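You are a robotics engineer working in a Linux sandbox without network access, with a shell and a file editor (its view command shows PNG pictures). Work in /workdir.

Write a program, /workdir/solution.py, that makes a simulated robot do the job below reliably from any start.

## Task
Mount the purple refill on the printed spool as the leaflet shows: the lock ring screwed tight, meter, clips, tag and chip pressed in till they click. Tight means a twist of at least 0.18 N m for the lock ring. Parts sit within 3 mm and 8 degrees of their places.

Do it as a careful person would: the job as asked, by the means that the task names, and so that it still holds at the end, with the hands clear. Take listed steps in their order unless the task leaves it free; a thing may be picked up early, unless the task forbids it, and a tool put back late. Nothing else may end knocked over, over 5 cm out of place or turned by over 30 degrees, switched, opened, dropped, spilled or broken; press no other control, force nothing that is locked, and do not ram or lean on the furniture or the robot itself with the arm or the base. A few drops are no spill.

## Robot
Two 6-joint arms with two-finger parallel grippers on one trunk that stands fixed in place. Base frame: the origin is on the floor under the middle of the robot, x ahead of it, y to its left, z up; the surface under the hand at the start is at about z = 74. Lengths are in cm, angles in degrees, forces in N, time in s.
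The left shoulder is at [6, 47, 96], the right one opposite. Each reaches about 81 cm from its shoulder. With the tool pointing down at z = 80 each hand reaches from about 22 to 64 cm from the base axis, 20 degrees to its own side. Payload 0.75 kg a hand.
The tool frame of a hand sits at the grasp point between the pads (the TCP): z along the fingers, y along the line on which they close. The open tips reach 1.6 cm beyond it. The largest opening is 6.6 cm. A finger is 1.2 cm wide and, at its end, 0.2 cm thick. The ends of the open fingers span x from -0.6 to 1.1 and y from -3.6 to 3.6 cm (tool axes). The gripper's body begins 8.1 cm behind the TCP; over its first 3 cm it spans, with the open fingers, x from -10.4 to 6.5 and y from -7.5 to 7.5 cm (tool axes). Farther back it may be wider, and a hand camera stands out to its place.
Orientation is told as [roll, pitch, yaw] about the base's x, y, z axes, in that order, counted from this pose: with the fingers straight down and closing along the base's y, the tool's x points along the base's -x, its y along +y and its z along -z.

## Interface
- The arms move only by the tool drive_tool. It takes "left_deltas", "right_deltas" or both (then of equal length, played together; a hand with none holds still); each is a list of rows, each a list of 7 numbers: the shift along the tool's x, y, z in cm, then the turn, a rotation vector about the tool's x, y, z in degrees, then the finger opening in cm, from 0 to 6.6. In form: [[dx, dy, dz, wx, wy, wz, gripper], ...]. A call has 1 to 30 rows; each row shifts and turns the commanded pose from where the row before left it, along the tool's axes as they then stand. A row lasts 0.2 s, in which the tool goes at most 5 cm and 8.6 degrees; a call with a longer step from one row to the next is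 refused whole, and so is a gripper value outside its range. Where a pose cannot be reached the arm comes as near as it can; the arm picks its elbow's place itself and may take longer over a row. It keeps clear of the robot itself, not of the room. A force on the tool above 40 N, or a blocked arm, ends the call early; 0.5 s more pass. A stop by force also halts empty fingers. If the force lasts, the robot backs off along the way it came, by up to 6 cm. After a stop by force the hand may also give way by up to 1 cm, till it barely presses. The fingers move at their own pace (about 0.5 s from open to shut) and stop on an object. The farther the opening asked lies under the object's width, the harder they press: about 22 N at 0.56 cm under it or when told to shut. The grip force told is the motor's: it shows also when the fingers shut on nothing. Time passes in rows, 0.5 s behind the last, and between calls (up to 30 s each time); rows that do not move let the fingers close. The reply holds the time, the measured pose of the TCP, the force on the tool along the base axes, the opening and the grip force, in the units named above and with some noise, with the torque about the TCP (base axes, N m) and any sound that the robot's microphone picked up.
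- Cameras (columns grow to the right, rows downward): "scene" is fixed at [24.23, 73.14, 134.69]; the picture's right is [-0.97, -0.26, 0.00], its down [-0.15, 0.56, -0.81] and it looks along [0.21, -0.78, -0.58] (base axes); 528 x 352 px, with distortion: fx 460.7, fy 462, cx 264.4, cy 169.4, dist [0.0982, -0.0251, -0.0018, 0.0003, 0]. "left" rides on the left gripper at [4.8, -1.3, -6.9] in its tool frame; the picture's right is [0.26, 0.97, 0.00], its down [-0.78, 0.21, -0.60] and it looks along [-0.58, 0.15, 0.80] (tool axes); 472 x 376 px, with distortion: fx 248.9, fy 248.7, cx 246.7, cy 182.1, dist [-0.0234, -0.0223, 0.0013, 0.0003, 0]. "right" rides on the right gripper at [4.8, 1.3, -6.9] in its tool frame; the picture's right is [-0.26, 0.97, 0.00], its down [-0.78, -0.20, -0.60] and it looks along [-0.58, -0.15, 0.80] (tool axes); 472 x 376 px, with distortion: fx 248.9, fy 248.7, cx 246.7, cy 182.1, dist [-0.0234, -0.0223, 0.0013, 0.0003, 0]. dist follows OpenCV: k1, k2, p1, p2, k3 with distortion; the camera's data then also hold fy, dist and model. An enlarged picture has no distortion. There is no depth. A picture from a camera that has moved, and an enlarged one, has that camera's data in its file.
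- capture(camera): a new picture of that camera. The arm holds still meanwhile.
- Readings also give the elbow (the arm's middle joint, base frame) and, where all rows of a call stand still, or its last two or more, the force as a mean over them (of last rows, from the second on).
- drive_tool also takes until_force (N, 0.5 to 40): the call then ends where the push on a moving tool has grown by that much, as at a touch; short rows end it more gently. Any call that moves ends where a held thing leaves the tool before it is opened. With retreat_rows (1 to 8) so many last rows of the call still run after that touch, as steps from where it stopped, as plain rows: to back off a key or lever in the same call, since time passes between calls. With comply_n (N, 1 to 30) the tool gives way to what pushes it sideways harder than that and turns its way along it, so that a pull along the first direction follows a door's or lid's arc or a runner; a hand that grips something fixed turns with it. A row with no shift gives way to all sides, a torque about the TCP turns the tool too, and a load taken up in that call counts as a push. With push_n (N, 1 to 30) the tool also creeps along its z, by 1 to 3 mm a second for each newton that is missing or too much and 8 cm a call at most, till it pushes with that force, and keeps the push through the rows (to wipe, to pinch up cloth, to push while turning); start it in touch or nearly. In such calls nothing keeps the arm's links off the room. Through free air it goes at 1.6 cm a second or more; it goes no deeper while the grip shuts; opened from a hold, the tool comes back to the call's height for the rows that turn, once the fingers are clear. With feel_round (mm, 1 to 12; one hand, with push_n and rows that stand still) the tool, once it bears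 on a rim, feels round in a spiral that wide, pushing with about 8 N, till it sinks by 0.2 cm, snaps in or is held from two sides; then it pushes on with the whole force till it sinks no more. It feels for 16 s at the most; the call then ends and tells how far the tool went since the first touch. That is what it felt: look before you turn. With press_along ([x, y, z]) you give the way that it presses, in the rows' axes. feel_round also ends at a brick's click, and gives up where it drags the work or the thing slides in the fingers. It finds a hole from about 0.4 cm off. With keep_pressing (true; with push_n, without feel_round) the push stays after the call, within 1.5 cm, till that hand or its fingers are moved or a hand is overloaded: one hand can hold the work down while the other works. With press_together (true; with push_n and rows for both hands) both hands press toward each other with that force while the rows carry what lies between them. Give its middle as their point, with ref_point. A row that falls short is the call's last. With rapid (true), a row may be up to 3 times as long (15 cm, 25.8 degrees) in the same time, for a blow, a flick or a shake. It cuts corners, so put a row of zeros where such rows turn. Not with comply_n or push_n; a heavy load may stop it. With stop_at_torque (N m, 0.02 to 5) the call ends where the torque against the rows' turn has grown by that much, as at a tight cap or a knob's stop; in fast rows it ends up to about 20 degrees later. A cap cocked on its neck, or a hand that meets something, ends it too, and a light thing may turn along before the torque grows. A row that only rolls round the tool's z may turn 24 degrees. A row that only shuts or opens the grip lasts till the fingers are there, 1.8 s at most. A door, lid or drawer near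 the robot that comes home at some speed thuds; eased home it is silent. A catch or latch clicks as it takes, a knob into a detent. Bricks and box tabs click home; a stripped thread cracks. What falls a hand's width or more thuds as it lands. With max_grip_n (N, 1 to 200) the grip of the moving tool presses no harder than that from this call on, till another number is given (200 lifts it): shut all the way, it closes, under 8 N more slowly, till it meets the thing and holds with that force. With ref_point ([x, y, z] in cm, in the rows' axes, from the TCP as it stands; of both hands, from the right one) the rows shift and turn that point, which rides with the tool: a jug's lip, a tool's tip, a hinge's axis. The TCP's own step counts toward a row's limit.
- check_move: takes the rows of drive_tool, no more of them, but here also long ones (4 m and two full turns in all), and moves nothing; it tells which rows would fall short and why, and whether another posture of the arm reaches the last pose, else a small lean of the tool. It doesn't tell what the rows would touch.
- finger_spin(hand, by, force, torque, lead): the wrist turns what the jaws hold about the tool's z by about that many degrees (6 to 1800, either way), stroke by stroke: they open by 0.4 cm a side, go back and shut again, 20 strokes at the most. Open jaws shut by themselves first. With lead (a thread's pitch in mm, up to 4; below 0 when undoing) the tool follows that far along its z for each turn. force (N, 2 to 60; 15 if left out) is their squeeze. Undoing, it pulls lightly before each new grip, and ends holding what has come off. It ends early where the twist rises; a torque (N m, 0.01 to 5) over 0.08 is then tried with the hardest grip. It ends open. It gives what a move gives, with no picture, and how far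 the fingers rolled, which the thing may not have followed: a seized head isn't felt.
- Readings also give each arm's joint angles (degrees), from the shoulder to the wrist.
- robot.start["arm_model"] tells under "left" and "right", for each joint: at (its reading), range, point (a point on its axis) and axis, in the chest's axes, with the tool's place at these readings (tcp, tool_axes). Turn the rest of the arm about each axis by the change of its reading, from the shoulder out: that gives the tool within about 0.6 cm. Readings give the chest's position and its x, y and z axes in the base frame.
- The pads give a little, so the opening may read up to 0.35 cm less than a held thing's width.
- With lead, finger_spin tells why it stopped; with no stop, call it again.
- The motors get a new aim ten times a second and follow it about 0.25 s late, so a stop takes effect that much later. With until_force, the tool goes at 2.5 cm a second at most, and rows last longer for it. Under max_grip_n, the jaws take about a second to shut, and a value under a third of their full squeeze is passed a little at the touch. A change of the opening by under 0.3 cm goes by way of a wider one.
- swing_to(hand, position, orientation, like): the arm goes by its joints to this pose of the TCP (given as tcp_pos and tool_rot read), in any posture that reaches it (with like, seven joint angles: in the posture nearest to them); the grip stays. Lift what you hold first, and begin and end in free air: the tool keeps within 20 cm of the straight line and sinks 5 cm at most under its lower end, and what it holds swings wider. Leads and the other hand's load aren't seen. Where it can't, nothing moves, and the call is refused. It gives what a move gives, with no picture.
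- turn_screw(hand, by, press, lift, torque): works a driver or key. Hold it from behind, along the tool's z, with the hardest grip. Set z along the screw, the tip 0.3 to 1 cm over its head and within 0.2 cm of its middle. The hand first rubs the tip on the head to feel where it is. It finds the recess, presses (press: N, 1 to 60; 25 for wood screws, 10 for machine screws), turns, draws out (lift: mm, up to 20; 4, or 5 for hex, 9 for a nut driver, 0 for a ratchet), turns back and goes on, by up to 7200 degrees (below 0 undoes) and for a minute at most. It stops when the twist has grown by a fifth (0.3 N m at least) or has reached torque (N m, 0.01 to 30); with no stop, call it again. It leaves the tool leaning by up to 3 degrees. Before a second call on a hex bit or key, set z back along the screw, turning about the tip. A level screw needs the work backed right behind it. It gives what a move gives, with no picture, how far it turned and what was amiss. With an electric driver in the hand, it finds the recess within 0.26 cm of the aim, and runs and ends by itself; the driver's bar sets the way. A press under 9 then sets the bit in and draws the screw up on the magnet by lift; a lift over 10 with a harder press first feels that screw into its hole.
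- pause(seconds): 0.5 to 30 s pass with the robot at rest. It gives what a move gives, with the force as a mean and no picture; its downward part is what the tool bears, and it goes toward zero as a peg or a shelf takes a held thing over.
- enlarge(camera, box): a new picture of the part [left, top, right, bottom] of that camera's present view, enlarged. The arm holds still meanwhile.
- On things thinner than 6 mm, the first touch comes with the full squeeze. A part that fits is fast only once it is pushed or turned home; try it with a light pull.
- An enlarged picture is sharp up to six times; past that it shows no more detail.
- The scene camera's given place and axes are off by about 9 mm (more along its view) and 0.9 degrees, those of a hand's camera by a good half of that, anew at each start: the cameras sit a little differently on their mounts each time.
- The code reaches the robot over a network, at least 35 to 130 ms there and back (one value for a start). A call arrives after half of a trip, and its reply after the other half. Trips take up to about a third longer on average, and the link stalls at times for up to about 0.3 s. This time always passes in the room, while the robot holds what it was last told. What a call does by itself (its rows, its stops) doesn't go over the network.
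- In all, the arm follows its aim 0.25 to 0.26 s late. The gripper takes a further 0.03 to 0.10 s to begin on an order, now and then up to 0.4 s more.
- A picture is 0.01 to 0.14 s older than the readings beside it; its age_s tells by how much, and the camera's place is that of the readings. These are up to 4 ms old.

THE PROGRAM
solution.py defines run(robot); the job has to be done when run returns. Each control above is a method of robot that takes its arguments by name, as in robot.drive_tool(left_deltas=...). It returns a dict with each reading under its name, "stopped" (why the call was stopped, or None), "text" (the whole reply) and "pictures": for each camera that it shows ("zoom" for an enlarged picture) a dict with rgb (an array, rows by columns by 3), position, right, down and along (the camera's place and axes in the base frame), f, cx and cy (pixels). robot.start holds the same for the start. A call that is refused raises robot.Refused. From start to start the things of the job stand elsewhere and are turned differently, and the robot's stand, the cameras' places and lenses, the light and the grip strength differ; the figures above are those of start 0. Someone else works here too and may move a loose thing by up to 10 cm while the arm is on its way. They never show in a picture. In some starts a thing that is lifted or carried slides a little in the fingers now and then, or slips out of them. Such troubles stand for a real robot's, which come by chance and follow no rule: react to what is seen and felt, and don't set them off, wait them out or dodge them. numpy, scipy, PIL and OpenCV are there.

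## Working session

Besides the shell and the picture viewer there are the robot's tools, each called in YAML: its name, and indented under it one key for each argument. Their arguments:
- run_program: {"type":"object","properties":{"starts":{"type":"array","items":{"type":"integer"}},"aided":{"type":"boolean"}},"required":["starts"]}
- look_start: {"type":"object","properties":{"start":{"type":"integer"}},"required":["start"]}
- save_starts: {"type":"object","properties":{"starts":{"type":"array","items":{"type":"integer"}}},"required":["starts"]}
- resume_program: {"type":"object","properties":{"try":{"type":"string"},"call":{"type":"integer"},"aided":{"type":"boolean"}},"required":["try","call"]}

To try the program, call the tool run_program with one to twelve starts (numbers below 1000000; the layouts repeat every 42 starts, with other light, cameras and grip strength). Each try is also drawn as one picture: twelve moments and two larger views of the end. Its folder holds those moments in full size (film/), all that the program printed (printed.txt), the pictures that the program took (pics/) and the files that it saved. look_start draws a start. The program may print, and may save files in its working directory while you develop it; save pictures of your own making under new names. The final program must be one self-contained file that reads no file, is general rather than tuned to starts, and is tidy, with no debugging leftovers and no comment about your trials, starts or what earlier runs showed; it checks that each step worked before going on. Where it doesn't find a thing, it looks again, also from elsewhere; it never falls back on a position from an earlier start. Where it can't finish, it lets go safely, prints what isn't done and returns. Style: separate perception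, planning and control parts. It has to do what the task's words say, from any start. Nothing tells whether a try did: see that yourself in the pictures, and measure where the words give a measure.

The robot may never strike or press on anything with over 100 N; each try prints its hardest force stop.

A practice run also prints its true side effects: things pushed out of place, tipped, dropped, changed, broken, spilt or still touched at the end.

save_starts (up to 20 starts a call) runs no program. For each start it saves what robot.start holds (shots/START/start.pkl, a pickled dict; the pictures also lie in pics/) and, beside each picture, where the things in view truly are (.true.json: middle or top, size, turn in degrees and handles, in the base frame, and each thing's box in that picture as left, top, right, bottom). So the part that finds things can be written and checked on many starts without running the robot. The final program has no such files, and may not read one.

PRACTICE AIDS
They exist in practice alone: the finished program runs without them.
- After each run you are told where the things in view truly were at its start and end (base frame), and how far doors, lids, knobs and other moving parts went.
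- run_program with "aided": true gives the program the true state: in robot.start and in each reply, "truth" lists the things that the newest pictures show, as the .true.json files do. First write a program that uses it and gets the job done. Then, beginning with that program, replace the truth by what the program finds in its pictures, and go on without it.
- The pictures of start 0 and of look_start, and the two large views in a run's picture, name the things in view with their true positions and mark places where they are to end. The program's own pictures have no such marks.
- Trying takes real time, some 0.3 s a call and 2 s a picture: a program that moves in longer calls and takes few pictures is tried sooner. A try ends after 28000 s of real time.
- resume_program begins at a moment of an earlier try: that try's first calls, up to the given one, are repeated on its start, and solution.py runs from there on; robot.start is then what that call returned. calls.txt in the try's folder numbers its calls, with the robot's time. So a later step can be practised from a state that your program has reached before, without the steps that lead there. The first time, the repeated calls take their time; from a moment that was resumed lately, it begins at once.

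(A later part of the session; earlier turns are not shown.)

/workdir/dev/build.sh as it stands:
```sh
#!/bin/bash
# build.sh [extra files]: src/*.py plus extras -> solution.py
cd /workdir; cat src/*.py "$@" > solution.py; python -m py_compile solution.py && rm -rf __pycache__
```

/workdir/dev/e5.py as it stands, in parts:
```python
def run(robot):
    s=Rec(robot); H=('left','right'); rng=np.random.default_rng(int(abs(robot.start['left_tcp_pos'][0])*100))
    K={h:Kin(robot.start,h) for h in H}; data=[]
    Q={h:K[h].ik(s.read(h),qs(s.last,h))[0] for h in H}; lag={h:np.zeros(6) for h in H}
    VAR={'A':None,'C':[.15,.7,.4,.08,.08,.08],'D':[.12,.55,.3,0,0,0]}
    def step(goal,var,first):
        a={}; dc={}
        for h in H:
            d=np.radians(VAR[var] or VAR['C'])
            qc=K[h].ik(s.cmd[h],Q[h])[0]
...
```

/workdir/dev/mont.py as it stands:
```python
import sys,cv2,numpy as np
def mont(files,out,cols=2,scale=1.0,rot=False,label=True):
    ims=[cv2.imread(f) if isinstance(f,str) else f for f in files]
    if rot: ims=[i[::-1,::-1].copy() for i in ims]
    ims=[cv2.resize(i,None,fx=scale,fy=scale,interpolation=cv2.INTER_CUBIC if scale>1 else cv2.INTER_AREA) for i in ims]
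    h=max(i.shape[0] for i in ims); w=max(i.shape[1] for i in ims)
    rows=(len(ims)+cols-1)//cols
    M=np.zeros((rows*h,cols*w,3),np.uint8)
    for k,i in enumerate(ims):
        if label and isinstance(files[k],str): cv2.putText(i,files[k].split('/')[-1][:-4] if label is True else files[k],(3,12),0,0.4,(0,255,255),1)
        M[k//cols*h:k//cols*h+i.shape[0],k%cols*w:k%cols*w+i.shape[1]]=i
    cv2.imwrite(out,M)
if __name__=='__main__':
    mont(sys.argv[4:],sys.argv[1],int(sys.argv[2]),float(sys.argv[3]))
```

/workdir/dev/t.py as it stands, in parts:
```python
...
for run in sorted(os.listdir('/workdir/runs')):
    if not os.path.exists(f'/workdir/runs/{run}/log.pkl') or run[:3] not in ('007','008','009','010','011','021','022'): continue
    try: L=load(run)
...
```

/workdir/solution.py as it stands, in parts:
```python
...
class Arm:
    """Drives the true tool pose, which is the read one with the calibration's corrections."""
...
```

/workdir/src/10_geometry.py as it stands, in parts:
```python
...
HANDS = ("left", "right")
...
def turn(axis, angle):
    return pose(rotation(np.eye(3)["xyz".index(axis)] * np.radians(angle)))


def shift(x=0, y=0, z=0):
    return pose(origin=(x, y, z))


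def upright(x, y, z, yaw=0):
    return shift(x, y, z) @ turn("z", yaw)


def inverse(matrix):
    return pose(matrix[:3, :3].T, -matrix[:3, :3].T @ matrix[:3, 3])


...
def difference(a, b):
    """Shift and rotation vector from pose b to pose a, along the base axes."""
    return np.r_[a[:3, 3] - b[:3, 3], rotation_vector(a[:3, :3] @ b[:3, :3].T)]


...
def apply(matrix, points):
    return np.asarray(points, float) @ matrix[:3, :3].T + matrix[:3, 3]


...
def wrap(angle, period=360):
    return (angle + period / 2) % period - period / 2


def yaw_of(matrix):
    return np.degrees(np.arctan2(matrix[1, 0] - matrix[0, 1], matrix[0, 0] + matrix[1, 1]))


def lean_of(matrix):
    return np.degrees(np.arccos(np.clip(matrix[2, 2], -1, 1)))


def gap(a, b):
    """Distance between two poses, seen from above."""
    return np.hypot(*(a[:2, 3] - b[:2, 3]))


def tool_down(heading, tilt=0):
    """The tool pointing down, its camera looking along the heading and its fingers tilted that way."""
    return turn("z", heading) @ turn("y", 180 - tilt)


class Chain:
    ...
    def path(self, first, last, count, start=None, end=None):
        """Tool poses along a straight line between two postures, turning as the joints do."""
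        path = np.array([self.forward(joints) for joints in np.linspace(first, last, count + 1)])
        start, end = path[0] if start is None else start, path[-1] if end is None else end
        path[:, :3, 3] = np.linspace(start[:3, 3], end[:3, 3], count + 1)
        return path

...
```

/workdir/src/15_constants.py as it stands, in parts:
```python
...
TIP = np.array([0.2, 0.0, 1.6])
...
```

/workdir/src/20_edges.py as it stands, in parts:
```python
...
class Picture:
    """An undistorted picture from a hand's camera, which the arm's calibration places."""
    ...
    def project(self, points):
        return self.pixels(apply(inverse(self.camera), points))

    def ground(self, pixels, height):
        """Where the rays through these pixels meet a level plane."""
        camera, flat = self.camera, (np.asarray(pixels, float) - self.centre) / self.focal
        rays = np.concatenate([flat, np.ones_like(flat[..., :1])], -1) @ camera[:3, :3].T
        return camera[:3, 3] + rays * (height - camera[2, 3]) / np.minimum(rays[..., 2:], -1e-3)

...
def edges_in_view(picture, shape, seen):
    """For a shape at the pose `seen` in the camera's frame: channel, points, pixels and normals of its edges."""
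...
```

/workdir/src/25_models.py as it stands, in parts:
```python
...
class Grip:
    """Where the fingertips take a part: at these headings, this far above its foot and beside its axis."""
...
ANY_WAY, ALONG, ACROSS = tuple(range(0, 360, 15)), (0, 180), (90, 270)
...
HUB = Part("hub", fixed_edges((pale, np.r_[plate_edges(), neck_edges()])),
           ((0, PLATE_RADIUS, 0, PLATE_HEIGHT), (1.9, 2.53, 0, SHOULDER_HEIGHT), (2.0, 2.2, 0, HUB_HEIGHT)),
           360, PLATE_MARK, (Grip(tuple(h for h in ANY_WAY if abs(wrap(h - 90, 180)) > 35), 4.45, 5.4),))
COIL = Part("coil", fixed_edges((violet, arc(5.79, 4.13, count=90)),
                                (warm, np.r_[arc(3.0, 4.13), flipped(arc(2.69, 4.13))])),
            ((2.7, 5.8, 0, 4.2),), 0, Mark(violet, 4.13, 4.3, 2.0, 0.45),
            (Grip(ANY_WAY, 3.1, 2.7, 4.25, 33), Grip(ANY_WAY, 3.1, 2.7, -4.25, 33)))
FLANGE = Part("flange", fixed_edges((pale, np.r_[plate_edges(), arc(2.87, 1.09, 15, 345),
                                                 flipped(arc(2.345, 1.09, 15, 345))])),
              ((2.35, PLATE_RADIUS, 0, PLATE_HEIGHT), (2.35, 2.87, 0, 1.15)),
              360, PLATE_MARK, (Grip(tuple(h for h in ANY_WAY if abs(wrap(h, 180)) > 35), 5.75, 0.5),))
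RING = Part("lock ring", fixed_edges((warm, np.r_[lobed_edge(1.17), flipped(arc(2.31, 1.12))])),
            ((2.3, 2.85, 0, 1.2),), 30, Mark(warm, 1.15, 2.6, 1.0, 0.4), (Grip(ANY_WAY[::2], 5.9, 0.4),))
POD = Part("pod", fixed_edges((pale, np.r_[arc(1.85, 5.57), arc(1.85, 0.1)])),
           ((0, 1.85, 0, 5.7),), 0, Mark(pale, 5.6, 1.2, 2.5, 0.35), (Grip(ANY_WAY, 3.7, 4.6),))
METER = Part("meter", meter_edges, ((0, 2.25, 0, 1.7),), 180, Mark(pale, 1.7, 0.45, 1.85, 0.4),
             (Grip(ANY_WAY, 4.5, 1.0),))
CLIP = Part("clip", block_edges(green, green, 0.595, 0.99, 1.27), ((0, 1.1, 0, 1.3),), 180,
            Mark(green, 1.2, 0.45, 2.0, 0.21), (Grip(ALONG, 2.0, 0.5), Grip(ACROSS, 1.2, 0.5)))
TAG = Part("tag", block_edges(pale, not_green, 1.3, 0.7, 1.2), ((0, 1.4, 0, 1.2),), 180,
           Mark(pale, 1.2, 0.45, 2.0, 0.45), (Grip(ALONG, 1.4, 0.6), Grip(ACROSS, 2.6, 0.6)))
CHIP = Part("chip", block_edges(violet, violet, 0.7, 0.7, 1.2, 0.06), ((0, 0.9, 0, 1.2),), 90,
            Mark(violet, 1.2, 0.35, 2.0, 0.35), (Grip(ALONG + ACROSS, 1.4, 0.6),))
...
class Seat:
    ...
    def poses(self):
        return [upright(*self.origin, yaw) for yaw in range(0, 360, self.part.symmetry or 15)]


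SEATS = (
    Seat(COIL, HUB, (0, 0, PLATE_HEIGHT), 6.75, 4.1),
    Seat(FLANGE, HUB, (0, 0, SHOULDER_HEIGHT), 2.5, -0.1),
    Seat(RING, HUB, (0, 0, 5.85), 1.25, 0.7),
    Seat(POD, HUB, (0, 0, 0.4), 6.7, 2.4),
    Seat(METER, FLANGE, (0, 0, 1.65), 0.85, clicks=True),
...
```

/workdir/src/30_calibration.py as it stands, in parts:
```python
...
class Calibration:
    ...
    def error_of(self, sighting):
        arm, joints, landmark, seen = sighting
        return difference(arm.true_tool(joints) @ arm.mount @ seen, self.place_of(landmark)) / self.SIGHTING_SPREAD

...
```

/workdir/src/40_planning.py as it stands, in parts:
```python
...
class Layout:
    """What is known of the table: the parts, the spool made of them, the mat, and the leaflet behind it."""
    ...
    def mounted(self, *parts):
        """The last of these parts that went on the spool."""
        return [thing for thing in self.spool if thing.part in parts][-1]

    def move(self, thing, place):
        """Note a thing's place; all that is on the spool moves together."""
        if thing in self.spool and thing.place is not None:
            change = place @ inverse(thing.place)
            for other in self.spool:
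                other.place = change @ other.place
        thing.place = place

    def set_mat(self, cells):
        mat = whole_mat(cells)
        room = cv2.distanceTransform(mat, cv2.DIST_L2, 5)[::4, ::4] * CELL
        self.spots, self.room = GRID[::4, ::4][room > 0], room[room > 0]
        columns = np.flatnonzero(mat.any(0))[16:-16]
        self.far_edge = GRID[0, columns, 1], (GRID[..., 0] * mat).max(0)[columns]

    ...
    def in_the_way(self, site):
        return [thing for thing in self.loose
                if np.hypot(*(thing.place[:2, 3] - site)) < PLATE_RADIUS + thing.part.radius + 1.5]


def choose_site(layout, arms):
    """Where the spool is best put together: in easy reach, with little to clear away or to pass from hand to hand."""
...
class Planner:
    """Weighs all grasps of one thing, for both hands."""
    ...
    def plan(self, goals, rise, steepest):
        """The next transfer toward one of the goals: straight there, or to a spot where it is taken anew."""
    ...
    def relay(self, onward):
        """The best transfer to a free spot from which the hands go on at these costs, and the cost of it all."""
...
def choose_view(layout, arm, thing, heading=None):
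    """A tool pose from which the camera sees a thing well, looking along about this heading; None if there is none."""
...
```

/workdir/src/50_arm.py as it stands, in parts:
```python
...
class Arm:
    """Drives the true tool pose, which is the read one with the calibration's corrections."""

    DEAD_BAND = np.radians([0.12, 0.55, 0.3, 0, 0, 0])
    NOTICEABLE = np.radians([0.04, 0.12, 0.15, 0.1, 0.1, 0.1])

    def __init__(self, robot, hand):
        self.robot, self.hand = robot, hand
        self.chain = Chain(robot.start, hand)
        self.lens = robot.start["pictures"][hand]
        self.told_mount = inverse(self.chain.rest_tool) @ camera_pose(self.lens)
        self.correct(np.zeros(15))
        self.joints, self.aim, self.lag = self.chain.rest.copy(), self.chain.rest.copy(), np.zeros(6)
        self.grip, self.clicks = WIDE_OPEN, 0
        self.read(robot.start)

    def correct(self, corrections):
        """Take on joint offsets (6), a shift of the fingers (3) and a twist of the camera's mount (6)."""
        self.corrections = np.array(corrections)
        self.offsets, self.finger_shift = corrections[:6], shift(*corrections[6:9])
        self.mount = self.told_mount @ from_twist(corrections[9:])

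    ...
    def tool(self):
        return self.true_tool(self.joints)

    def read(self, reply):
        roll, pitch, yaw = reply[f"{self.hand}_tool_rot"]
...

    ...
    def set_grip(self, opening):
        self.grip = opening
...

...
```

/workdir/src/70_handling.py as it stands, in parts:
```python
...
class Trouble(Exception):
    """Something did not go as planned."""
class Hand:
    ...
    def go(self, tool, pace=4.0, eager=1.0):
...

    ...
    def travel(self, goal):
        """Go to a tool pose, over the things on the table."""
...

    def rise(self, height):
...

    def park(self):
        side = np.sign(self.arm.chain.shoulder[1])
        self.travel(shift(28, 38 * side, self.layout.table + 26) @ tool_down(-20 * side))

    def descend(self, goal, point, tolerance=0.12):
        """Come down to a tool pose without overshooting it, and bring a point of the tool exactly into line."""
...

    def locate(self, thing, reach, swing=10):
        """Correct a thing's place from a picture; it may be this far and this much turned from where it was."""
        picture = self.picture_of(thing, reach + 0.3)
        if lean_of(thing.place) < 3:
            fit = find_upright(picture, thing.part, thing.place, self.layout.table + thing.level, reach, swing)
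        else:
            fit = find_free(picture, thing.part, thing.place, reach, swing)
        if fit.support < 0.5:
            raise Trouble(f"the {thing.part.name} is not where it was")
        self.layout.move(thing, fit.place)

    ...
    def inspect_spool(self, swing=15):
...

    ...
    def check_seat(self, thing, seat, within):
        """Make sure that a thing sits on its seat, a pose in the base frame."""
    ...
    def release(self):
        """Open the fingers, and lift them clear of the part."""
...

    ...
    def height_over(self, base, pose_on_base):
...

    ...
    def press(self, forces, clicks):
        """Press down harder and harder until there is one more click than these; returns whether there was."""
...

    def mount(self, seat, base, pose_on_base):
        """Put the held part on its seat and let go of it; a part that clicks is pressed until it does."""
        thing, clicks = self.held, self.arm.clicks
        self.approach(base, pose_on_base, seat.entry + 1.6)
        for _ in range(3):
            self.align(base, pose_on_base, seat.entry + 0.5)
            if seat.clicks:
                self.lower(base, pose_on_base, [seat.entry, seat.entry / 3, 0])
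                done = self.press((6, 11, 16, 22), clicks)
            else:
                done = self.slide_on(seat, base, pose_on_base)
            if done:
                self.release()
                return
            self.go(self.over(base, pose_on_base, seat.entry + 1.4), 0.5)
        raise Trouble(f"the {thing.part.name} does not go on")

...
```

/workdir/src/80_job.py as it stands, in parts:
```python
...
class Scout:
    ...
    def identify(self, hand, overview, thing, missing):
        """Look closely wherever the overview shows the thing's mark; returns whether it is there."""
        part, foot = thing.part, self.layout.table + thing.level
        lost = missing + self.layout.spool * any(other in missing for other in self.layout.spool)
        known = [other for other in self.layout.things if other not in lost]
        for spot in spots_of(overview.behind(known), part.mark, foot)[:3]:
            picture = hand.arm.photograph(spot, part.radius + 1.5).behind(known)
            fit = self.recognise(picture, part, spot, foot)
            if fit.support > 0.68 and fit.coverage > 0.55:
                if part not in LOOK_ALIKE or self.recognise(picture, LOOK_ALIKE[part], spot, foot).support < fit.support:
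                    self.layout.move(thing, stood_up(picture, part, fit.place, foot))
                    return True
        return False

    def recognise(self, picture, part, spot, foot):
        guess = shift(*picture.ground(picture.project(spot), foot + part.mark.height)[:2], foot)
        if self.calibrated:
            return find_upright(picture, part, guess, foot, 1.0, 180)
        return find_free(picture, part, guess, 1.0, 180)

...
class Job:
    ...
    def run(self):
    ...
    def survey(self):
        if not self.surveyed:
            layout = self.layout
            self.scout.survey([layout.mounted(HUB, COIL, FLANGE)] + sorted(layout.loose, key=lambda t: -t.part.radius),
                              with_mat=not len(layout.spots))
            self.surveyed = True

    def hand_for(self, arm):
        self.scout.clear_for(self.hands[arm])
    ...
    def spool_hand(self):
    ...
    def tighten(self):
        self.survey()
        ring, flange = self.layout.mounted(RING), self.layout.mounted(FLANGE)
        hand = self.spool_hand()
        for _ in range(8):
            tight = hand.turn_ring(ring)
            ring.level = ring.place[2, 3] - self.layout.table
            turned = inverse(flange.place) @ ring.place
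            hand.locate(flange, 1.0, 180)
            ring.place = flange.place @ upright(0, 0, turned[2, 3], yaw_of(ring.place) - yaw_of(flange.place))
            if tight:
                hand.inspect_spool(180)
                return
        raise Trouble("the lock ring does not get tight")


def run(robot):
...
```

```bash
cd /workdir && df -h . | tail -1 && du -sh runs && python - <<'E'
def sub(p,*pairs):
    s=open('/workdir/src/'+p).read()
    for a,b in zip(pairs[::2],pairs[1::2]):
        assert s.count(a)==1,(p,a,s.count(a)); s=s.replace(a,b)
    open('/workdir/src/'+p,'w').write(s)
sub('25_models.py',"(Grip(ANY_WAY, 3.1, 2.7, 4.25, 33), Grip(ANY_WAY, 3.1, 2.7, -4.25, 33))","(Grip(ANY_WAY, 3.1, 3.2, 4.25, 33), Grip(ANY_WAY, 3.1, 3.2, -4.25, 33))",
 "6.75, 4.1)","6.75, 3.8)","Grip(ANY_WAY, 4.5, 1.0)","Grip(ANY_WAY, 4.5, 1.15)")
sub('40_planning.py','''"""Note a thing's place; all that is on the spool moves together."""
        if thing in self.spool and thing.place is not None:''','''"""Note a thing's place; all that is on the spool moves with its large parts."""
        if thing in self.spool[:3] and thing.place is not None:''')
sub('70_handling.py','''        self.travel(shift(28, 38 * side, self.layout.table + 26) @ tool_down(-20 * side))
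''','''        parked = shift(28, 38 * side, self.layout.table + 26) @ tool_down(-20 * side)
        if np.linalg.norm(difference(parked, self.arm.tool)) > 3:
            self.travel(parked)
''',
"def locate(self, thing, reach, swing=10)","def locate(self, thing, reach, swing=15)",
'''            if done:
                self.release()
                return
''','''            if done or seat.clicks and self.height_over(base, pose_on_base) < seat.entry - 0.15:
                self.release()
                if done or self.push_home(thing, clicks):
                    return
                break
''',
'''    def mount(self, seat''','''    def push_home(self, thing, clicks):
        """Press on a part with the shut fingertips; returns whether it clicked."""
        arm = self.arm
        arm.set_grip(0)
        touch = shift(*apply(thing.place, [0, 0, thing.part.height + 0.1]) - apply(arm.tool, TIP)) @ arm.tool
        self.descend(shift(z=0.8) @ touch, TIP, 0.4)
        self.go(touch, 0.3, eager=0)
        clicked = self.press((8, 14, 20, 27), clicks)
        self.rise(3)
        return clicked

    def mount(self, seat''')
sub('80_job.py','''            fit = self.recognise(picture, part, spot, foot)
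''','''            fit = self.recognise(picture, part, spot, foot, 0 if thing.place is None else yaw_of(thing.place))
''',"def recognise(self, picture, part, spot, foot):\n        guess = shift(*picture.ground(picture.project(spot), foot + part.mark.height)[:2], foot)",
"def recognise(self, picture, part, spot, foot, yaw=0):\n        guess = upright(*picture.ground(picture.project(spot), foot + part.mark.height)[:2], foot, yaw)",
'''                              with_mat=not len(layout.spots))
''','''                              with_mat=not len(layout.spots))
            if len(layout.spool) > 1:
                self.spool_hand().inspect_spool(180)
''',
'''            ring.level = ring.place[2, 3] - self.layout.table
            turned = inverse(flange.place) @ ring.place
            hand.locate(flange, 1.0, 180)
            ring.place = flange.place @ upright(0, 0, turned[2, 3], yaw_of(ring.place) - yaw_of(flange.place))
            if tight:
                hand.inspect_spool(180)
                return
''','''            height, yaw = ring.place[2, 3], yaw_of(ring.place)
            hand.inspect_spool(180)
            ring.place = hand.check_seat(ring, upright(*flange.place[:2, 3], height, yaw), 0.5)
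            ring.level = ring.place[2, 3] - self.layout.table
            if tight:
                return
''')
E
cat > dev/sub.py <<'E'
def sub(p,*pairs):
    s=open('/workdir/src/'+p).read()
    for a,b in zip(pairs[::2],pairs[1::2]):
        assert s.count(a)==1,(p,a,s.count(a)); s=s.replace(a,b)
    open('/workdir/src/'+p,'w').write(s)
E
cat > dev/dev.py <<'E'


# ---------------------------------------------------------------- dev helpers
import pickle, time, sys, traceback, os, functools
np.set_printoptions(precision=2, suppress=True, linewidth=190)
NAMES = {'hub':'spool hub', 'coil':'refill coil', 'flange':'spool flange', 'pod':'desiccant pod', 'lock ring':'lock ring',
         'meter':'humidity meter', 'clip':'filament clip', 'tag':'material tag', 'chip':'colour chip'}
PARTS = {NAMES[p.name]: p for p in (HUB, COIL, FLANGE, RING, POD, METER, CLIP, TAG, CHIP)}
ROBOT = None; NOTES = None; JOB = None; BASE = 0
def note(*a):
    if NOTES: print(f'#{ROBOT.n()}', *a, file=NOTES)
class Log:
    def __init__(s, robot):
        s.r = robot; s.start = robot.start; s.Refused = robot.Refused; s.log = [('start', {}, robot.start)]; s.last = robot.start; s.seen = robot.start.get('truth', []); s.t = 0
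    def __getattr__(s, name):
        def call(**k):
            r = getattr(s.r, name)(**k); c = dict(r); s.t = r.get('time_s', s.t)
            if 'time_s' in r: s.last = r
            if r.get('pictures'):
                c['pictures'] = {a: dict(p, rgb=cv2.imencode('.jpg', p['rgb'], [cv2.IMWRITE_JPEG_QUALITY, 96])[1]) for a, p in r['pictures'].items()}
                s.seen = r.get('truth', [])
                if JOB: c['corrections'] = [a.corrections for a in JOB.arms]
            s.log.append((name, k, c))
            extra = [l for l in r.get('text', '').split('\n') if l and (not l.startswith(('time_s', 'left_', 'right_', 'chest', 'taken', 'truth')) and 'times; it has' not in l or 'out of reach' in l)]
            if extra and not (name == 'check_move' and 'short' not in r['text']): note('   !!', name, str(extra)[:330])
            return r
        return call
    def save(s): pickle.dump(s.log, open('log.pkl', 'wb'))
    def n(s): return len(s.log) - 1 + BASE
def fmt(T):
    U = T if T[2, 2] > 0 else T @ turn('y', 180)
    return '(%.2f %.2f %.2f y%.1f l%.1f)' % (*T[:3, 3], yaw_of(U), lean_of(U))
def err(a, b):
    d = difference(a, b); return np.r_[d[:3], np.degrees(d[3:])]
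def overlay(p, model, X, sc=1.2):
    im = cv2.resize(p.rgb.astype(np.uint8)[..., ::-1].copy(), None, fx=sc, fy=sc, interpolation=cv2.INTER_CUBIC)
    if model:
      for j, (c, _, px, _) in enumerate(edges_in_view(p, model, inverse(p.camera) @ X)):
        for u in px: cv2.circle(im, tuple(int(v) for v in ((u + .5) * sc - .5) * 16), 14, [(0, 0, 255), (0, 255, 255), (255, 255, 0), (255, 0, 255)][j % 4], -1, cv2.LINE_AA, 4)
    return im
def truth_layout(T):
    L = Layout(); todo = L.spool + L.loose
    for t in T:
        if t['name'] in PARTS:
            th = [x for x in todo if x.part is PARTS[t['name']] and x.place is None][0]; th.place = upright(*t['centre'][:2], 74, t['yaw'] + 15 * (t['name'] == 'lock ring'))
    px, py = ([t['centre'][:2] for t in T if t['name'] == 'blue pulley'] + [(45, 45)])[0]
    L.set_mat((GRID[..., 0] > px - 18) & (GRID[..., 0] < px + 21) & (GRID[..., 1] > py - 60) & (GRID[..., 1] < py - 2)); return L
def dump(obj, name):
    class P(pickle.Pickler):
        def persistent_id(s, o):
            if isinstance(o, Part): return ('part', o.name)
            if isinstance(o, Grip): return ('grip', [(p.name, p.grips.index(o)) for p in PARTS.values() if o in p.grips][0])
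            if isinstance(o, Seat): return ('seat', SEATS.index(o))
            if isinstance(o, Log): return ('robot',)
            if type(o).__name__ in ('Arm', 'Hand', 'Layout', 'Thing', 'Chain', 'Calibration', 'Job', 'Scout'):
                k = id(o)
                if k not in s.ids: s.ids[k] = o; s.todo.append(o)
                return ('obj', type(o).__name__, k)
    with open(name, 'wb') as f:
        p = P(f); p.ids = {}; p.todo = []; p.dump(obj)
        while p.todo:
            o = p.todo.pop(); p.dump((id(o), o.__dict__))
def undump(name, robot):
    objs = {}
    class U(pickle.Unpickler):
        def persistent_load(s, k):
            if k[0] == 'part': return PARTS[NAMES[k[1]]]
            if k[0] == 'grip': return PARTS[NAMES[k[1][0]]].grips[k[1][1]]
            if k[0] == 'seat': return SEATS[k[1]]
            if k[0] == 'robot': return robot
            if k[2] not in objs: objs[k[2]] = object.__new__(globals()[k[1]])
            return objs[k[2]]
    with open(name, 'rb') as f:
        u = U(f); obj = u.load()
        try:
            while 1:
                k, d = u.load(); objs[k].__dict__.update(d)
        except EOFError: pass
    return obj
def vs_truth(part, X):
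    T = [t for t in ROBOT.seen if t['name'] == NAMES.get(part.name)]
    if not T: return ''
    c = apply(X, [0, 0, part.height / 2]); t = min(T, key=lambda t: np.hypot(*(c[:2] - t['centre'][:2])))
    dy = wrap(yaw_of(X) - t['yaw'] - 15 * (part is RING), part.symmetry) if part.symmetry else 0
    return 'T[%.2f %.2f %.2f y%.0f tilt%s]' % (*(c[:2] - t['centre'][:2]), X[2, 3] - t['foot_top_z'][0], dy, t['tilt'])
def install():
    g = globals(); rf = refine
    def refine_(picture, shape, guess, spread, *a):
        f = rf(picture, shape, guess, spread, *a); fr = sys._getframe(1)
        while fr.f_code.co_name in ('find_upright', 'find_free', 'recognise', 'w'): fr = fr.f_back
        who = fr.f_code.co_name
        note(' ', who, shape.name, 's%.2f c%.2f' % (f.support, f.coverage), fmt(f.place), err(f.place, guess) if who in ('check_hold', 'follow', 'check_seat') else '', vs_truth(shape, f.place))
        cv2.imwrite(f'o/{ROBOT.n():04d}_{who}_{shape.name.split()[-1]}.jpg', overlay(picture, shape, f.place), [cv2.IMWRITE_JPEG_QUALITY, 85]); return f
    g['refine'] = refine_
    def hook(cls, name, before=None, after=None):
        fn = getattr(cls, name)
        @functools.wraps(fn)
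        def w(s, *a, **k):
            if before: note(name, before(s, *a, **k))
            r = fn(s, *a, **k)
            if after: note(' ', name, after(s, r, *a, **k))
            return r
        setattr(cls, name, w)
    F = lambda h: np.array(ROBOT.last[h.arm.hand + '_ft_force'])
    hook(Hand, 'take', lambda s, th, tr: f'{th.part.name} {s.arm.hand} final={tr.final} w={tr.grip.width} from {fmt(th.place @ tr.grasp)} to {fmt(tr.goal @ tr.grasp)} t={ROBOT.t:.0f}')
    hook(Hand, 'descend', None, lambda s, r, goal, *a: err(s.arm.tool, goal))
    hook(Hand, 'grab', None, lambda s, r, th, grip, gr: 'opening %.2f/%.2f' % (s.arm.opening, grip.width))
    hook(Hand, 'lower', None, lambda s, r, base, p, hs: f'{np.array(hs)} -> {r:.2f} {err(s.held.place, base.place @ p)[[0, 1, 3, 4, 5]]} F{F(s)}')
    hook(Hand, 'push_home', lambda s, *a: '')
    hook(Hand, 'put_down', lambda s, p: fmt(p))
    hook(Hand, 'turn_ring', None, lambda s, r, ring: r)
    hook(Arm, 'lean', None, lambda s, r, f, *a: f"{f} J6 {np.degrees(s.joints[5]):.0f} Tz {s.twist:.2f} z {s.tool[2, 3]:.2f} F{np.array(ROBOT.last[s.hand + '_ft_force'])}")
    hook(Scout, 'calibrate', None, lambda s, r: ' '.join(str(np.degrees(h.arm.corrections[:6])) for h in s.hands))
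    hook(Scout, 'survey', lambda s, *a, **k: '')
    hook(Calibration, 'is_sound', None, lambda s, r, arm: [round(float(np.abs(s.error_of(x)).max()), 1) for x in s.sightings if x[0] is arm])
    sc = Job.succeeds
    def succeeds(s, name, step, arguments):
        dump(s, f'st_{ROBOT.n()}.pkl'); note('STEP', name, 't=%.0f' % ROBOT.t); return sc(s, name, step, arguments)
    Job.succeeds = succeeds
    def print_(*a):
        note('PRINT', *a)
        if not str(a[0]).startswith('Done'): sys.stdout.write(f'#{ROBOT.n()} ' + ' '.join(map(str, a))[:200] + '\n')
    g['print'] = lambda *a, **k: __import__('builtins').print(*a, **k) if k else print_(*a)
def dev_run(robot, body):
    global ROBOT, NOTES
    ROBOT = robot = Log(robot); NOTES = open('notes.txt', 'w', buffering=1); os.makedirs('o', exist_ok=True); install()
    try: body(robot)
    except Exception:
        traceback.print_exc(file=NOTES); sys.stdout.write(traceback.format_exc()[-400:])
    finally:
        robot.save(); sys.stdout.write('t=%.0f calls=%d\n' % (robot.t, robot.n()))
def whole(robot):
    global JOB
    JOB = Job(robot); JOB.run()
def resumed(path, skip):
    """continue the job from a state file, skipping so many steps"""
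    def body(robot):
        global JOB, BASE
        BASE = int(path.split('_')[-1][:-4]); JOB = undump('/workdir/runs/' + path, robot)
        st = Job.steps; Job.steps = lambda s: list(st(s))[skip:]; JOB.run()
    return body
E
echo 'def run(robot): dev_run(robot, whole)' > dev/all.py
cat > dev/lib.py <<'E'
import glob,sys
exec(''.join(open(f).read() for f in sorted(glob.glob('/workdir/src/*.py')))+open('/workdir/dev/dev.py').read())
from mont import mont
def load(run): return pickle.load(open(f'/workdir/runs/{run}/log.pkl','rb'))
class Fake:
    def __init__(s,start): s.start=start
def replay(run,only=None):
    """yields (index, name, args, reply, arms, picture or None)"""
    L=load(run); rb=Fake(L[0][2]); arms={h:Arm(rb,h) for h in HANDS}; last=L[0][2]
    for i,(n,k,r) in enumerate(L):
        p=None
        if 'left_tcp_pos' in r: last=r
        if only is not None and i not in only: continue
        for a in arms.values(): a.read(last)
        if 'corrections' in r:
            for a,c in zip(arms.values(),r['corrections']): a.correct(c)
        if n=='enlarge':
            d=dict(r['pictures']['zoom'])
            if d['rgb'].ndim<3: d['rgb']=cv2.imdecode(d['rgb'],1)
            p=Picture(d,arms.get(k['camera']))
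        yield i,n,k,r,arms,p
E
cat > dev/p1.py <<'E'
from lib import *
import json
def simulate(L,arms,say):
    def tell(th,tr):
        tl=lambda T:'%.0f'%lean_of(T@turn('y',180))
        say.append('%s:%s%s%s'%(th.part.name[-4:],tr.arm.hand[0].upper(),tl(th.place@tr.grasp),'' if tr.final else '>(%d,%d)'%tuple(tr.goal[:2,3])))
        if choose_view(L,tr.arm,th) is None: say.append('NOVIEW')
    def over(th,goals,rise,steep):
        for _ in range(3):
            tr=Planner(L,arms,th).plan(goals,rise,steep)
            if tr is None: raise Trouble(th.part.name+fmt(th.place))
            tell(th,tr)
            if tr.final: return tr
            th.place=tr.goal
        raise Trouble('loop')
    L.site=site=choose_site(L,arms); hub=L.hub; say.append('site %s d%.0f'%(site,min(np.hypot(*(site-a.chain.shoulder[:2])) for a in arms)))
    if np.hypot(*(hub.place[:2,3]-site))>.1:
        w=min(arms,key=lambda a:np.hypot(*(site-a.chain.shoulder[:2])))
        for th in L.in_the_way(site):
            tr=Planner(L,arms,th).relay({a:0 if a is w else 3 for a in arms})[0]
            if tr is None: raise Trouble('clear '+th.part.name)
            tell(th,tr); th.place=tr.goal
        hub.place=over(hub,[upright(*site,74,y) for y in range(0,360,30)],4,55).goal
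    for seat in SEATS:
        base=L.mounted(seat.base); goals=[base.place@p for p in seat.poses()]
        th=min((t for t in L.loose if t.part is seat.part),key=lambda t:gap(t.place,goals[0]))
        tr=over(th,[shift(z=seat.end)@g for g in goals],seat.entry-seat.end+3,26)
        th.place=shift(z=-seat.end)@tr.goal; L.loose.remove(th); L.spool.append(th)
        if seat.part is RING: L.move(hub,hub.place@turn('z',np.random.uniform(0,360)))
if __name__=='__main__':
  for n in map(int,sys.argv[1:]):
    S=pickle.load(open(f'/workdir/shots/{n}/start.pkl','rb')); arms=[Arm(Fake(S),h) for h in HANDS]; np.random.seed(n)
    L=truth_layout(json.load(open(f'/workdir/shots/{n}/pics/000_scene.true.json'))['things']); say=[]; t0=time.time()
    L.loose=[t for t in L.loose if t.place is not None]
    try: simulate(L,arms,say)
    except (Trouble,ValueError) as e: say.append('FAIL '+str(e))
    print(n,' '.join(say),'%.0fs'%(time.time()-t0))
E
cd dev; export OMP_NUM_THREADS=1; (python p1.py 0 1 2 3 4 5 6 7 8 9 > /tmp/a.txt 2>&1 & python p1.py 10 11 12 13 14 15 16 17 18 19 > /tmp/b.txt 2>&1; wait); cat /tmp/a.txt /tmp/b.txt
```

```text
/dev/vda        252G  2.3G   79G   3% /
869M	runs
0 site [37. 27.] d37 eter:L0>(42,14) hub:L18 coil:L0 ange:R10>(42,-6) ange:L18 ring:L0 pod:L54>(33,9) pod:L0 eter:L0 clip:L0 clip:R0>(33,-3) clip:L10 tag:L0 chip:R33>(33,-6) chip:L10 5s
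1 site [42. 15.] d48 chip:L0>(39,27) hub:L10 coil:L0 ange:R10>(44,-4) ange:L18 ring:L10 pod:L0 eter:L0 clip:L0 clip:L0 tag:L18 chip:L0 2s
2 site [36.  4.] d52 hub:L10 coil:L0 ange:R10 ring:L0 pod:R10 eter:L0 clip:L0 clip:L10 tag:R0>(24,-6) tag:L10 chip:L40>(42,15) chip:L0 3s
3 site [37. 32.] d34 hub:L26 coil:L0 ange:R33>(56,2) ange:L26 ring:L10 pod:L0 eter:L0 clip:L10 clip:R10>(33,3) clip:L0 tag:L0 chip:L0 4s
4 site [37. 38.] d32 pod:L0>(36,24) hub:L10 coil:L0 ange:L40>(54,24) ange:L0 ring:L0 pod:L0 eter:L10 clip:L10 clip:R10>(33,3) clip:L0 tag:L0 chip:L0 4s
5 site [42. 14.] d49 hub:L10 coil:L0 ange:R10>(46,-4) ange:L18 ring:L10 pod:L26 eter:L0 clip:L0 clip:L10 tag:L18 chip:L0 3s
6 site [43. 17.] d48 hub:L10 coil:L0 ange:R10>(42,-6) ange:L18 ring:L0 pod:L0 eter:L0 clip:L0 clip:L0 tag:L0 chip:R0>(27,0) chip:L0 3s
7 site [42. 23.] d43 pod:L10>(48,10) eter:L0>(38,6) hub:L33 coil:L0 ange:R26>(52,-2) ange:L26 ring:L10 pod:L10 eter:L0 clip:L0 clip:R10>(39,0) clip:L10 tag:R10>(39,0) tag:L10 chip:R10>(39,0) chip:L10 6s
8 site [37.  4.] d53 tag:L10>(36,24) hub:R18 coil:L0 ange:R18 ring:R10 pod:L0 eter:L0 clip:L0 clip:R0 tag:L10 chip:R0>(33,-9) chip:L18 3s
9 site [49.2 19.6] d51 coil:L0 ange:L18 ring:L0 pod:L10 eter:L0 clip:L10 clip:L0 tag:L0 chip:L0 1s
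10 site [47.5 12.7] d54 coil:L0 ange:R18>(44,-4) ange:L18 ring:L0 pod:L0 eter:L0 clip:L10 clip:L18 tag:R0>(30,-3) tag:L10 chip:L0 3s
11 site [46. 20.] d48 hub:L10 coil:L0 ange:L18 ring:L0 pod:L0 eter:L0 clip:L0 clip:L0 tag:L0 chip:L10 2s
12 site [37. -4.] d53 ring:R10>(46,-16) hub:L18 coil:L0 ange:R0 ring:R0 pod:R10 eter:L10 clip:R10 clip:L10 tag:L18 chip:R10 2s
13 site [52.1 22.8] d52 coil:L0 ange:L10 ring:L0 pod:L0 eter:L0 clip:L0 clip:L10 tag:L0 chip:L10 1s
14 site [39.  3.] d55 clip:L0>(30,12) hub:L18 coil:L0 ange:R10 ring:L10 pod:L10 eter:L10 clip:L0 clip:L10 tag:R26 chip:R10 3s
15 site [48.4 17.5] d52 coil:L0 ange:L18 ring:L0 pod:L0 eter:L0 clip:L0 clip:L10 tag:L0 chip:L10 1s
16 site [37. 14.] d45 hub:L10 coil:L0 ange:L33>(54,26) ange:L0 ring:L0 pod:L0 eter:L0 clip:L0 clip:L10 tag:L18 chip:L18 2s
17 site [51.6 17.1] d55 coil:L0 ange:L26>(44,34) ange:L0 ring:L10 pod:L0 eter:L0 clip:L10 clip:L0 tag:L0 chip:L10 2s
18 site [37. -4.] d53 ring:R10>(34,-18) hub:L26 coil:L0 ange:R10 ring:R0 pod:L10 eter:L10 clip:L0 clip:R0 tag:R10 chip:R0 2s
19 site [37. 14.] d45 hub:L0 coil:L0 ange:R10>(42,-4) ange:L18 ring:L0 pod:L18 eter:L0 clip:L18 clip:L0 tag:L0 chip:L10 3s
```

```bash
cd /workdir && dev/build.sh dev/dev.py dev/all.py && wc -l solution.py
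```

```text
1875 solution.py
```

run_program:
  starts: [15,9,1]
  aided: true

```text
start 15: the program ran to its end; ended at 846 s after 821 calls; force stops 0; side effects: none; picture: runs/024_start15/film.png
truly, at the start (base frame, cm): spool hub middle [48.4, 17.5, 77.5], turned -97.0 degrees; refill coil middle [41.7, 33.5, 76.1], turned -97.0 degrees; spool flange middle [45.4, -1.3, 74.6], turned -19.0 degrees; desiccant pod middle [29.3, 24.3, 76.8], turned -101.0 degrees; lock ring middle [31.3, 12.8, 74.6], turned -70.0 degrees; humidity meter middle [30.9, 48.8, 74.8], turned -135.0 degrees; filament clip middle [34.9, 21.2, 74.6], turned -37.0 degrees; filament clip middle [30.6, -3.8, 74.6], turned 92.0 degrees; material tag middle [27.9, 0.7, 74.6], turned -135.0 degrees; colour chip middle [32.9, 1.6, 74.6], turned -132.0 degrees; blue pulley middle [42.0, 48.0, 74.8], turned 90.0 degrees; leaflet middle [75.5, 25.5, 87.3], turned -97.0 degrees; brown mailer right inner wall middle [37.3, 57.9, 74.1], turned to -0.0 degrees (shut 90.0, open 0.0); brown mailer right wall top middle [37.3, 61.2, 74.1], turned to -0.0 degrees (shut 90.0, open 0.0)
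truly, at the end (base frame, cm): spool hub middle [47.4, 18.2, 77.5], turned -161.0 degrees; refill coil middle [47.5, 18.2, 76.5], turned -167.0 degrees; spool flange middle [47.4, 18.2, 79.2], turned -161.0 degrees; desiccant pod middle [47.5, 18.3, 77.2], turned -95.0 degrees; lock ring middle [47.4, 18.2, 80.4], turned -124.0 degrees; humidity meter middle [47.4, 18.2, 81.2], turned -161.0 degrees; filament clip middle [41.4, 16.1, 79.7], turned 19.0 degrees; material tag middle [27.9, 0.7, 74.6], turned -135.0 degrees; colour chip middle [32.9, 1.6, 74.6], turned -132.0 degrees; blue pulley middle [42.0, 48.0, 74.8], turned 90.0 degrees; brown mailer right inner wall middle [37.3, 57.9, 74.1], turned to -0.0 degrees (shut 90.0, open 0.0); brown mailer right wall top middle [37.3, 61.2, 74.1], turned to -0.0 degrees (shut 90.0, open 0.0); brown mailer right front ear middle [29.2, 65.8, 74.1], turned to -0.0 degrees (shut 90.0, open 0.0); brown mailer right outer wall middle [37.3, 64.6, 74.1], turned to -0.0 degrees (shut 90.0, open 0.0); folded blue t-shirt middle [60.0, -29.8, 77.1], turned -89.0 degrees; brown mailer right back ear middle [45.3, 65.8, 74.1], turned to 0.0 degrees (shut 90.0, open 0.0)
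truly, parts that move: brown mailer right inner wall turns from 90 (shut) to 0 (open) degrees: -0 at the start, -0 to -0 on the way, -0 at the end; brown mailer right wall top turns from 90 (shut) to 0 (open) degrees: -0 at the start, -0 to -0 on the way, -0 at the end; brown mailer right outer wall turns from 90 (shut) to 0 (open) degrees: -0 at the start, -0 to -0 on the way, -0 at the end; brown mailer right back ear turns from 90 (shut) to 0 (open) degrees: 0 at the start, 0 to 0 on the way, 0 at the end; brown mailer right front ear turns from 90 (shut) to 0 (open) degrees: -0 at the start, -0 to -0 on the way, -0 at the end; brown mailer right lid wing turns from 90 (shut) to 0 (open) degrees: 0 at the start, 0 to 0 on the way, 0 at the end
#503 Trouble with the clip: the clip does not go on.
#564 Trouble with the clip: found no flange.
#636 Trouble with the clip: found no flange.
#697 Trouble with the clip: found no flange.
#757 Trouble with the clip: found no flange.
#820 Trouble with the clip: found no flange.
#821 Not done: the clip, the tag, the chip.
t=846 calls=821

start 9: the program ran to its end; ended at 962 s after 1087 calls; force stops 0; side effects: none; picture: runs/024_start9/film.png
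truly, at the start (base frame, cm): spool hub middle [49.2, 19.6, 77.5], turned -81.0 degrees; refill coil middle [45.9, 39.4, 76.1], turned 45.0 degrees; spool flange middle [47.0, -0.6, 74.6], turned 158.0 degrees; desiccant pod middle [32.2, -1.6, 76.8], turned -71.0 degrees; lock ring middle [31.3, 17.9, 74.6], turned -79.0 degrees; humidity meter middle [29.5, 43.2, 74.8], turned -10.0 degrees; filament clip middle [32.7, 8.5, 74.6], turned 74.0 degrees; filament clip middle [34.1, 32.6, 74.6], turned 90.0 degrees; material tag middle [38.0, 21.2, 74.6], turned -2.0 degrees; colour chip middle [25.1, 13.5, 74.6], turned -66.0 degrees; blue pulley middle [42.0, 53.0, 74.8], turned 90.0 degrees; brown mailer right inner wall middle [37.3, 62.9, 74.1], turned to -0.0 degrees (shut 90.0, open 0.0); brown mailer right wall top middle [37.3, 66.2, 74.1], turned to -0.0 degrees (shut 90.0, open 0.0); brown mailer right outer wall middle [37.3, 69.6, 74.1], turned to -0.0 degrees (shut 90.0, open 0.0); brown mailer right back ear middle [45.3, 70.8, 74.1], turned to 0.0 degrees (shut 90.0, open 0.0); leaflet middle [74.0, 31.3, 87.3], turned -97.0 degrees
truly, at the end (base frame, cm): spool hub middle [48.0, 20.7, 77.5], turned -158.0 degrees; refill coil middle [48.0, 20.8, 76.5], turned -68.0 degrees; spool flange middle [48.0, 20.7, 79.2], turned -160.0 degrees; lock ring middle [48.0, 20.7, 80.4], turned -126.0 degrees; humidity meter middle [48.0, 20.7, 81.2], turned 20.0 degrees; filament clip middle [42.1, 18.6, 79.7], turned 20.0 degrees; filament clip middle [53.9, 22.8, 79.7], turned 20.0 degrees; material tag middle [46.5, 25.0, 79.7], turned 21.0 degrees; colour chip middle [48.5, 17.0, 80.0], turned -163.0 degrees; blue pulley middle [42.0, 53.0, 74.8],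 turned 90.0 degrees; brown mailer right inner wall middle [37.3, 62.9, 74.1], turned to -0.0 degrees (shut 90.0, open 0.0); brown mailer right wall top middle [37.3, 66.2, 74.1], turned to -0.0 degrees (shut 90.0, open 0.0); folded blue t-shirt middle [60.0, -24.8, 77.1], turned -89.0 degrees; brown mailer right front ear middle [29.2, 70.8, 74.1], turned to -0.0 degrees (shut 90.0, open 0.0); brown mailer right outer wall middle [37.3, 69.6, 74.1], turned to -0.0 degrees (shut 90.0, open 0.0); folded blue t-shirt middle [60.8, -24.3, 75.0], turned -91.0 degrees
truly, parts that move: brown mailer right inner wall turns from 90 (shut) to 0 (open) degrees: -0 at the start, -0 to -0 on the way, -0 at the end; brown mailer right wall top turns from 90 (shut) to 0 (open) degrees: -0 at the start, -0 to -0 on the way, -0 at the end; brown mailer right outer wall turns from 90 (shut) to 0 (open) degrees: -0 at the start, -0 to -0 on the way, -0 at the end; brown mailer right back ear turns from 90 (shut) to 0 (open) degrees: 0 at the start, 0 to 0 on the way, 0 at the end; brown mailer right front ear turns from 90 (shut) to 0 (open) degrees: -0 at the start, -0 to -0 on the way, -0 at the end
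#604 Trouble with the chip: the chip does not go on.
#700 Trouble with the chip: found no flange, chip.
#797 Trouble with the chip: found no flange, chip.
#892 Trouble with the chip: found no flange, chip.
#991 Trouble with the chip: found no flange, chip.
#1086 Trouble with the chip: found no flange, chip.
#1087 Not done: the chip.
t=962 calls=1087

start 1: the program ran to its end; ended at 995 s after 1057 calls; force stops 1, the hardest at 44 N; side effects: none; picture: runs/024_start1/film.png
truly, at the start (base frame, cm): spool hub middle [48.0, 3.9, 77.5], turned 169.0 degrees; refill coil middle [51.9, 27.1, 76.1], turned 5.0 degrees; spool flange middle [45.9, -14.3, 74.6], turned -175.0 degrees; desiccant pod middle [33.5, 39.6, 76.8], turned 63.0 degrees; lock ring middle [31.7, -3.0, 74.6], turned -109.0 degrees; humidity meter middle [30.0, 20.0, 74.8], turned 44.0 degrees; filament clip middle [36.5, 5.0, 74.6], turned 29.0 degrees; filament clip middle [26.9, 7.9, 74.6], turned 156.0 degrees; material tag middle [33.1, -11.7, 74.6], turned 16.0 degrees; colour chip middle [39.8, 16.5, 74.6], turned 37.0 degrees; blue pulley middle [42.0, 38.0, 74.8], turned 90.0 degrees; leaflet middle [73.6, 3.3, 87.3], turned -82.0 degrees
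truly, at the end (base frame, cm): spool hub middle [42.6, 15.3, 77.5], turned 132.0 degrees; refill coil middle [42.6, 15.3, 76.5], turned -54.0 degrees; spool flange middle [42.6, 15.2, 79.2], turned 132.0 degrees; desiccant pod middle [42.6, 15.2, 77.2], turned 62.0 degrees; lock ring middle [42.6, 15.3, 80.4], turned -129.0 degrees; humidity meter middle [42.6, 15.3, 81.2], turned -47.0 degrees; filament clip middle [38.4, 19.9, 79.7], turned 132.0 degrees; filament clip middle [46.9, 10.6, 79.7], turned 132.0 degrees; material tag middle [46.0, 18.3, 79.6], turned 133.0 degrees; colour chip middle [33.4, 23.1, 74.6], turned 131.0 degrees; blue pulley middle [42.0, 38.0, 74.8], turned 90.0 degrees; brown mailer right inner wall middle [37.3, 47.9, 74.1], turned to -0.0 degrees (shut 90.0, open 0.0); brown mailer right wall top middle [37.3, 51.2, 74.1], turned to -0.0 degrees (shut 90.0, open 0.0); brown mailer right front ear middle [29.2, 55.8, 74.1], turned to -0.0 degrees (shut 90.0, open 0.0); brown mailer right outer wall middle [37.3, 54.6, 74.1], turned to -0.0 degrees (shut 90.0, open 0.0); brown mailer right back ear middle [45.4, 55.8, 74.1], turned to 0.0 degrees (shut 90.0, open 0.0)
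truly, parts that move: brown mailer right inner wall turns from 90 (shut) to 0 (open) degrees: -0 at the start, -0 to -0 on the way, -0 at the end; brown mailer right wall top turns from 90 (shut) to 0 (open) degrees: -0 at the start, -0 to -0 on the way, -0 at the end; brown mailer right outer wall turns from 90 (shut) to 0 (open) degrees: -0 at the start, -0 to -0 on the way, -0 at the end; brown mailer right back ear turns from 90 (shut) to 0 (open) degrees: 0 at the start, 0 to 0 on the way, 0 at the end; brown mailer right lid wing turns from 90 (shut) to 0 (open) degrees: 0 at the start, 0 to 0 on the way, 0 at the end; brown mailer right front ear turns from 90 (shut) to 0 (open) degrees: -0 at the start, -0 to -0 on the way, -0 at the end
#121 Trouble with the hub: found no coil.
#740 Trouble with the chip: stopped in row 5 (left hand): the force on the tool passed its limit at 44 N (the readings are from after the stop); the commanded pose is now the measured one.
#814 Trouble with the chip: found no flange.
#879 Trouble with the chip: found no flange.
#942 Trouble with the chip: found no flange.
#992 Trouble with the chip: found no flange.
#1056 Trouble with the chip: found no flange.
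#1057 Not done: the chip.
t=995 calls=1057
```

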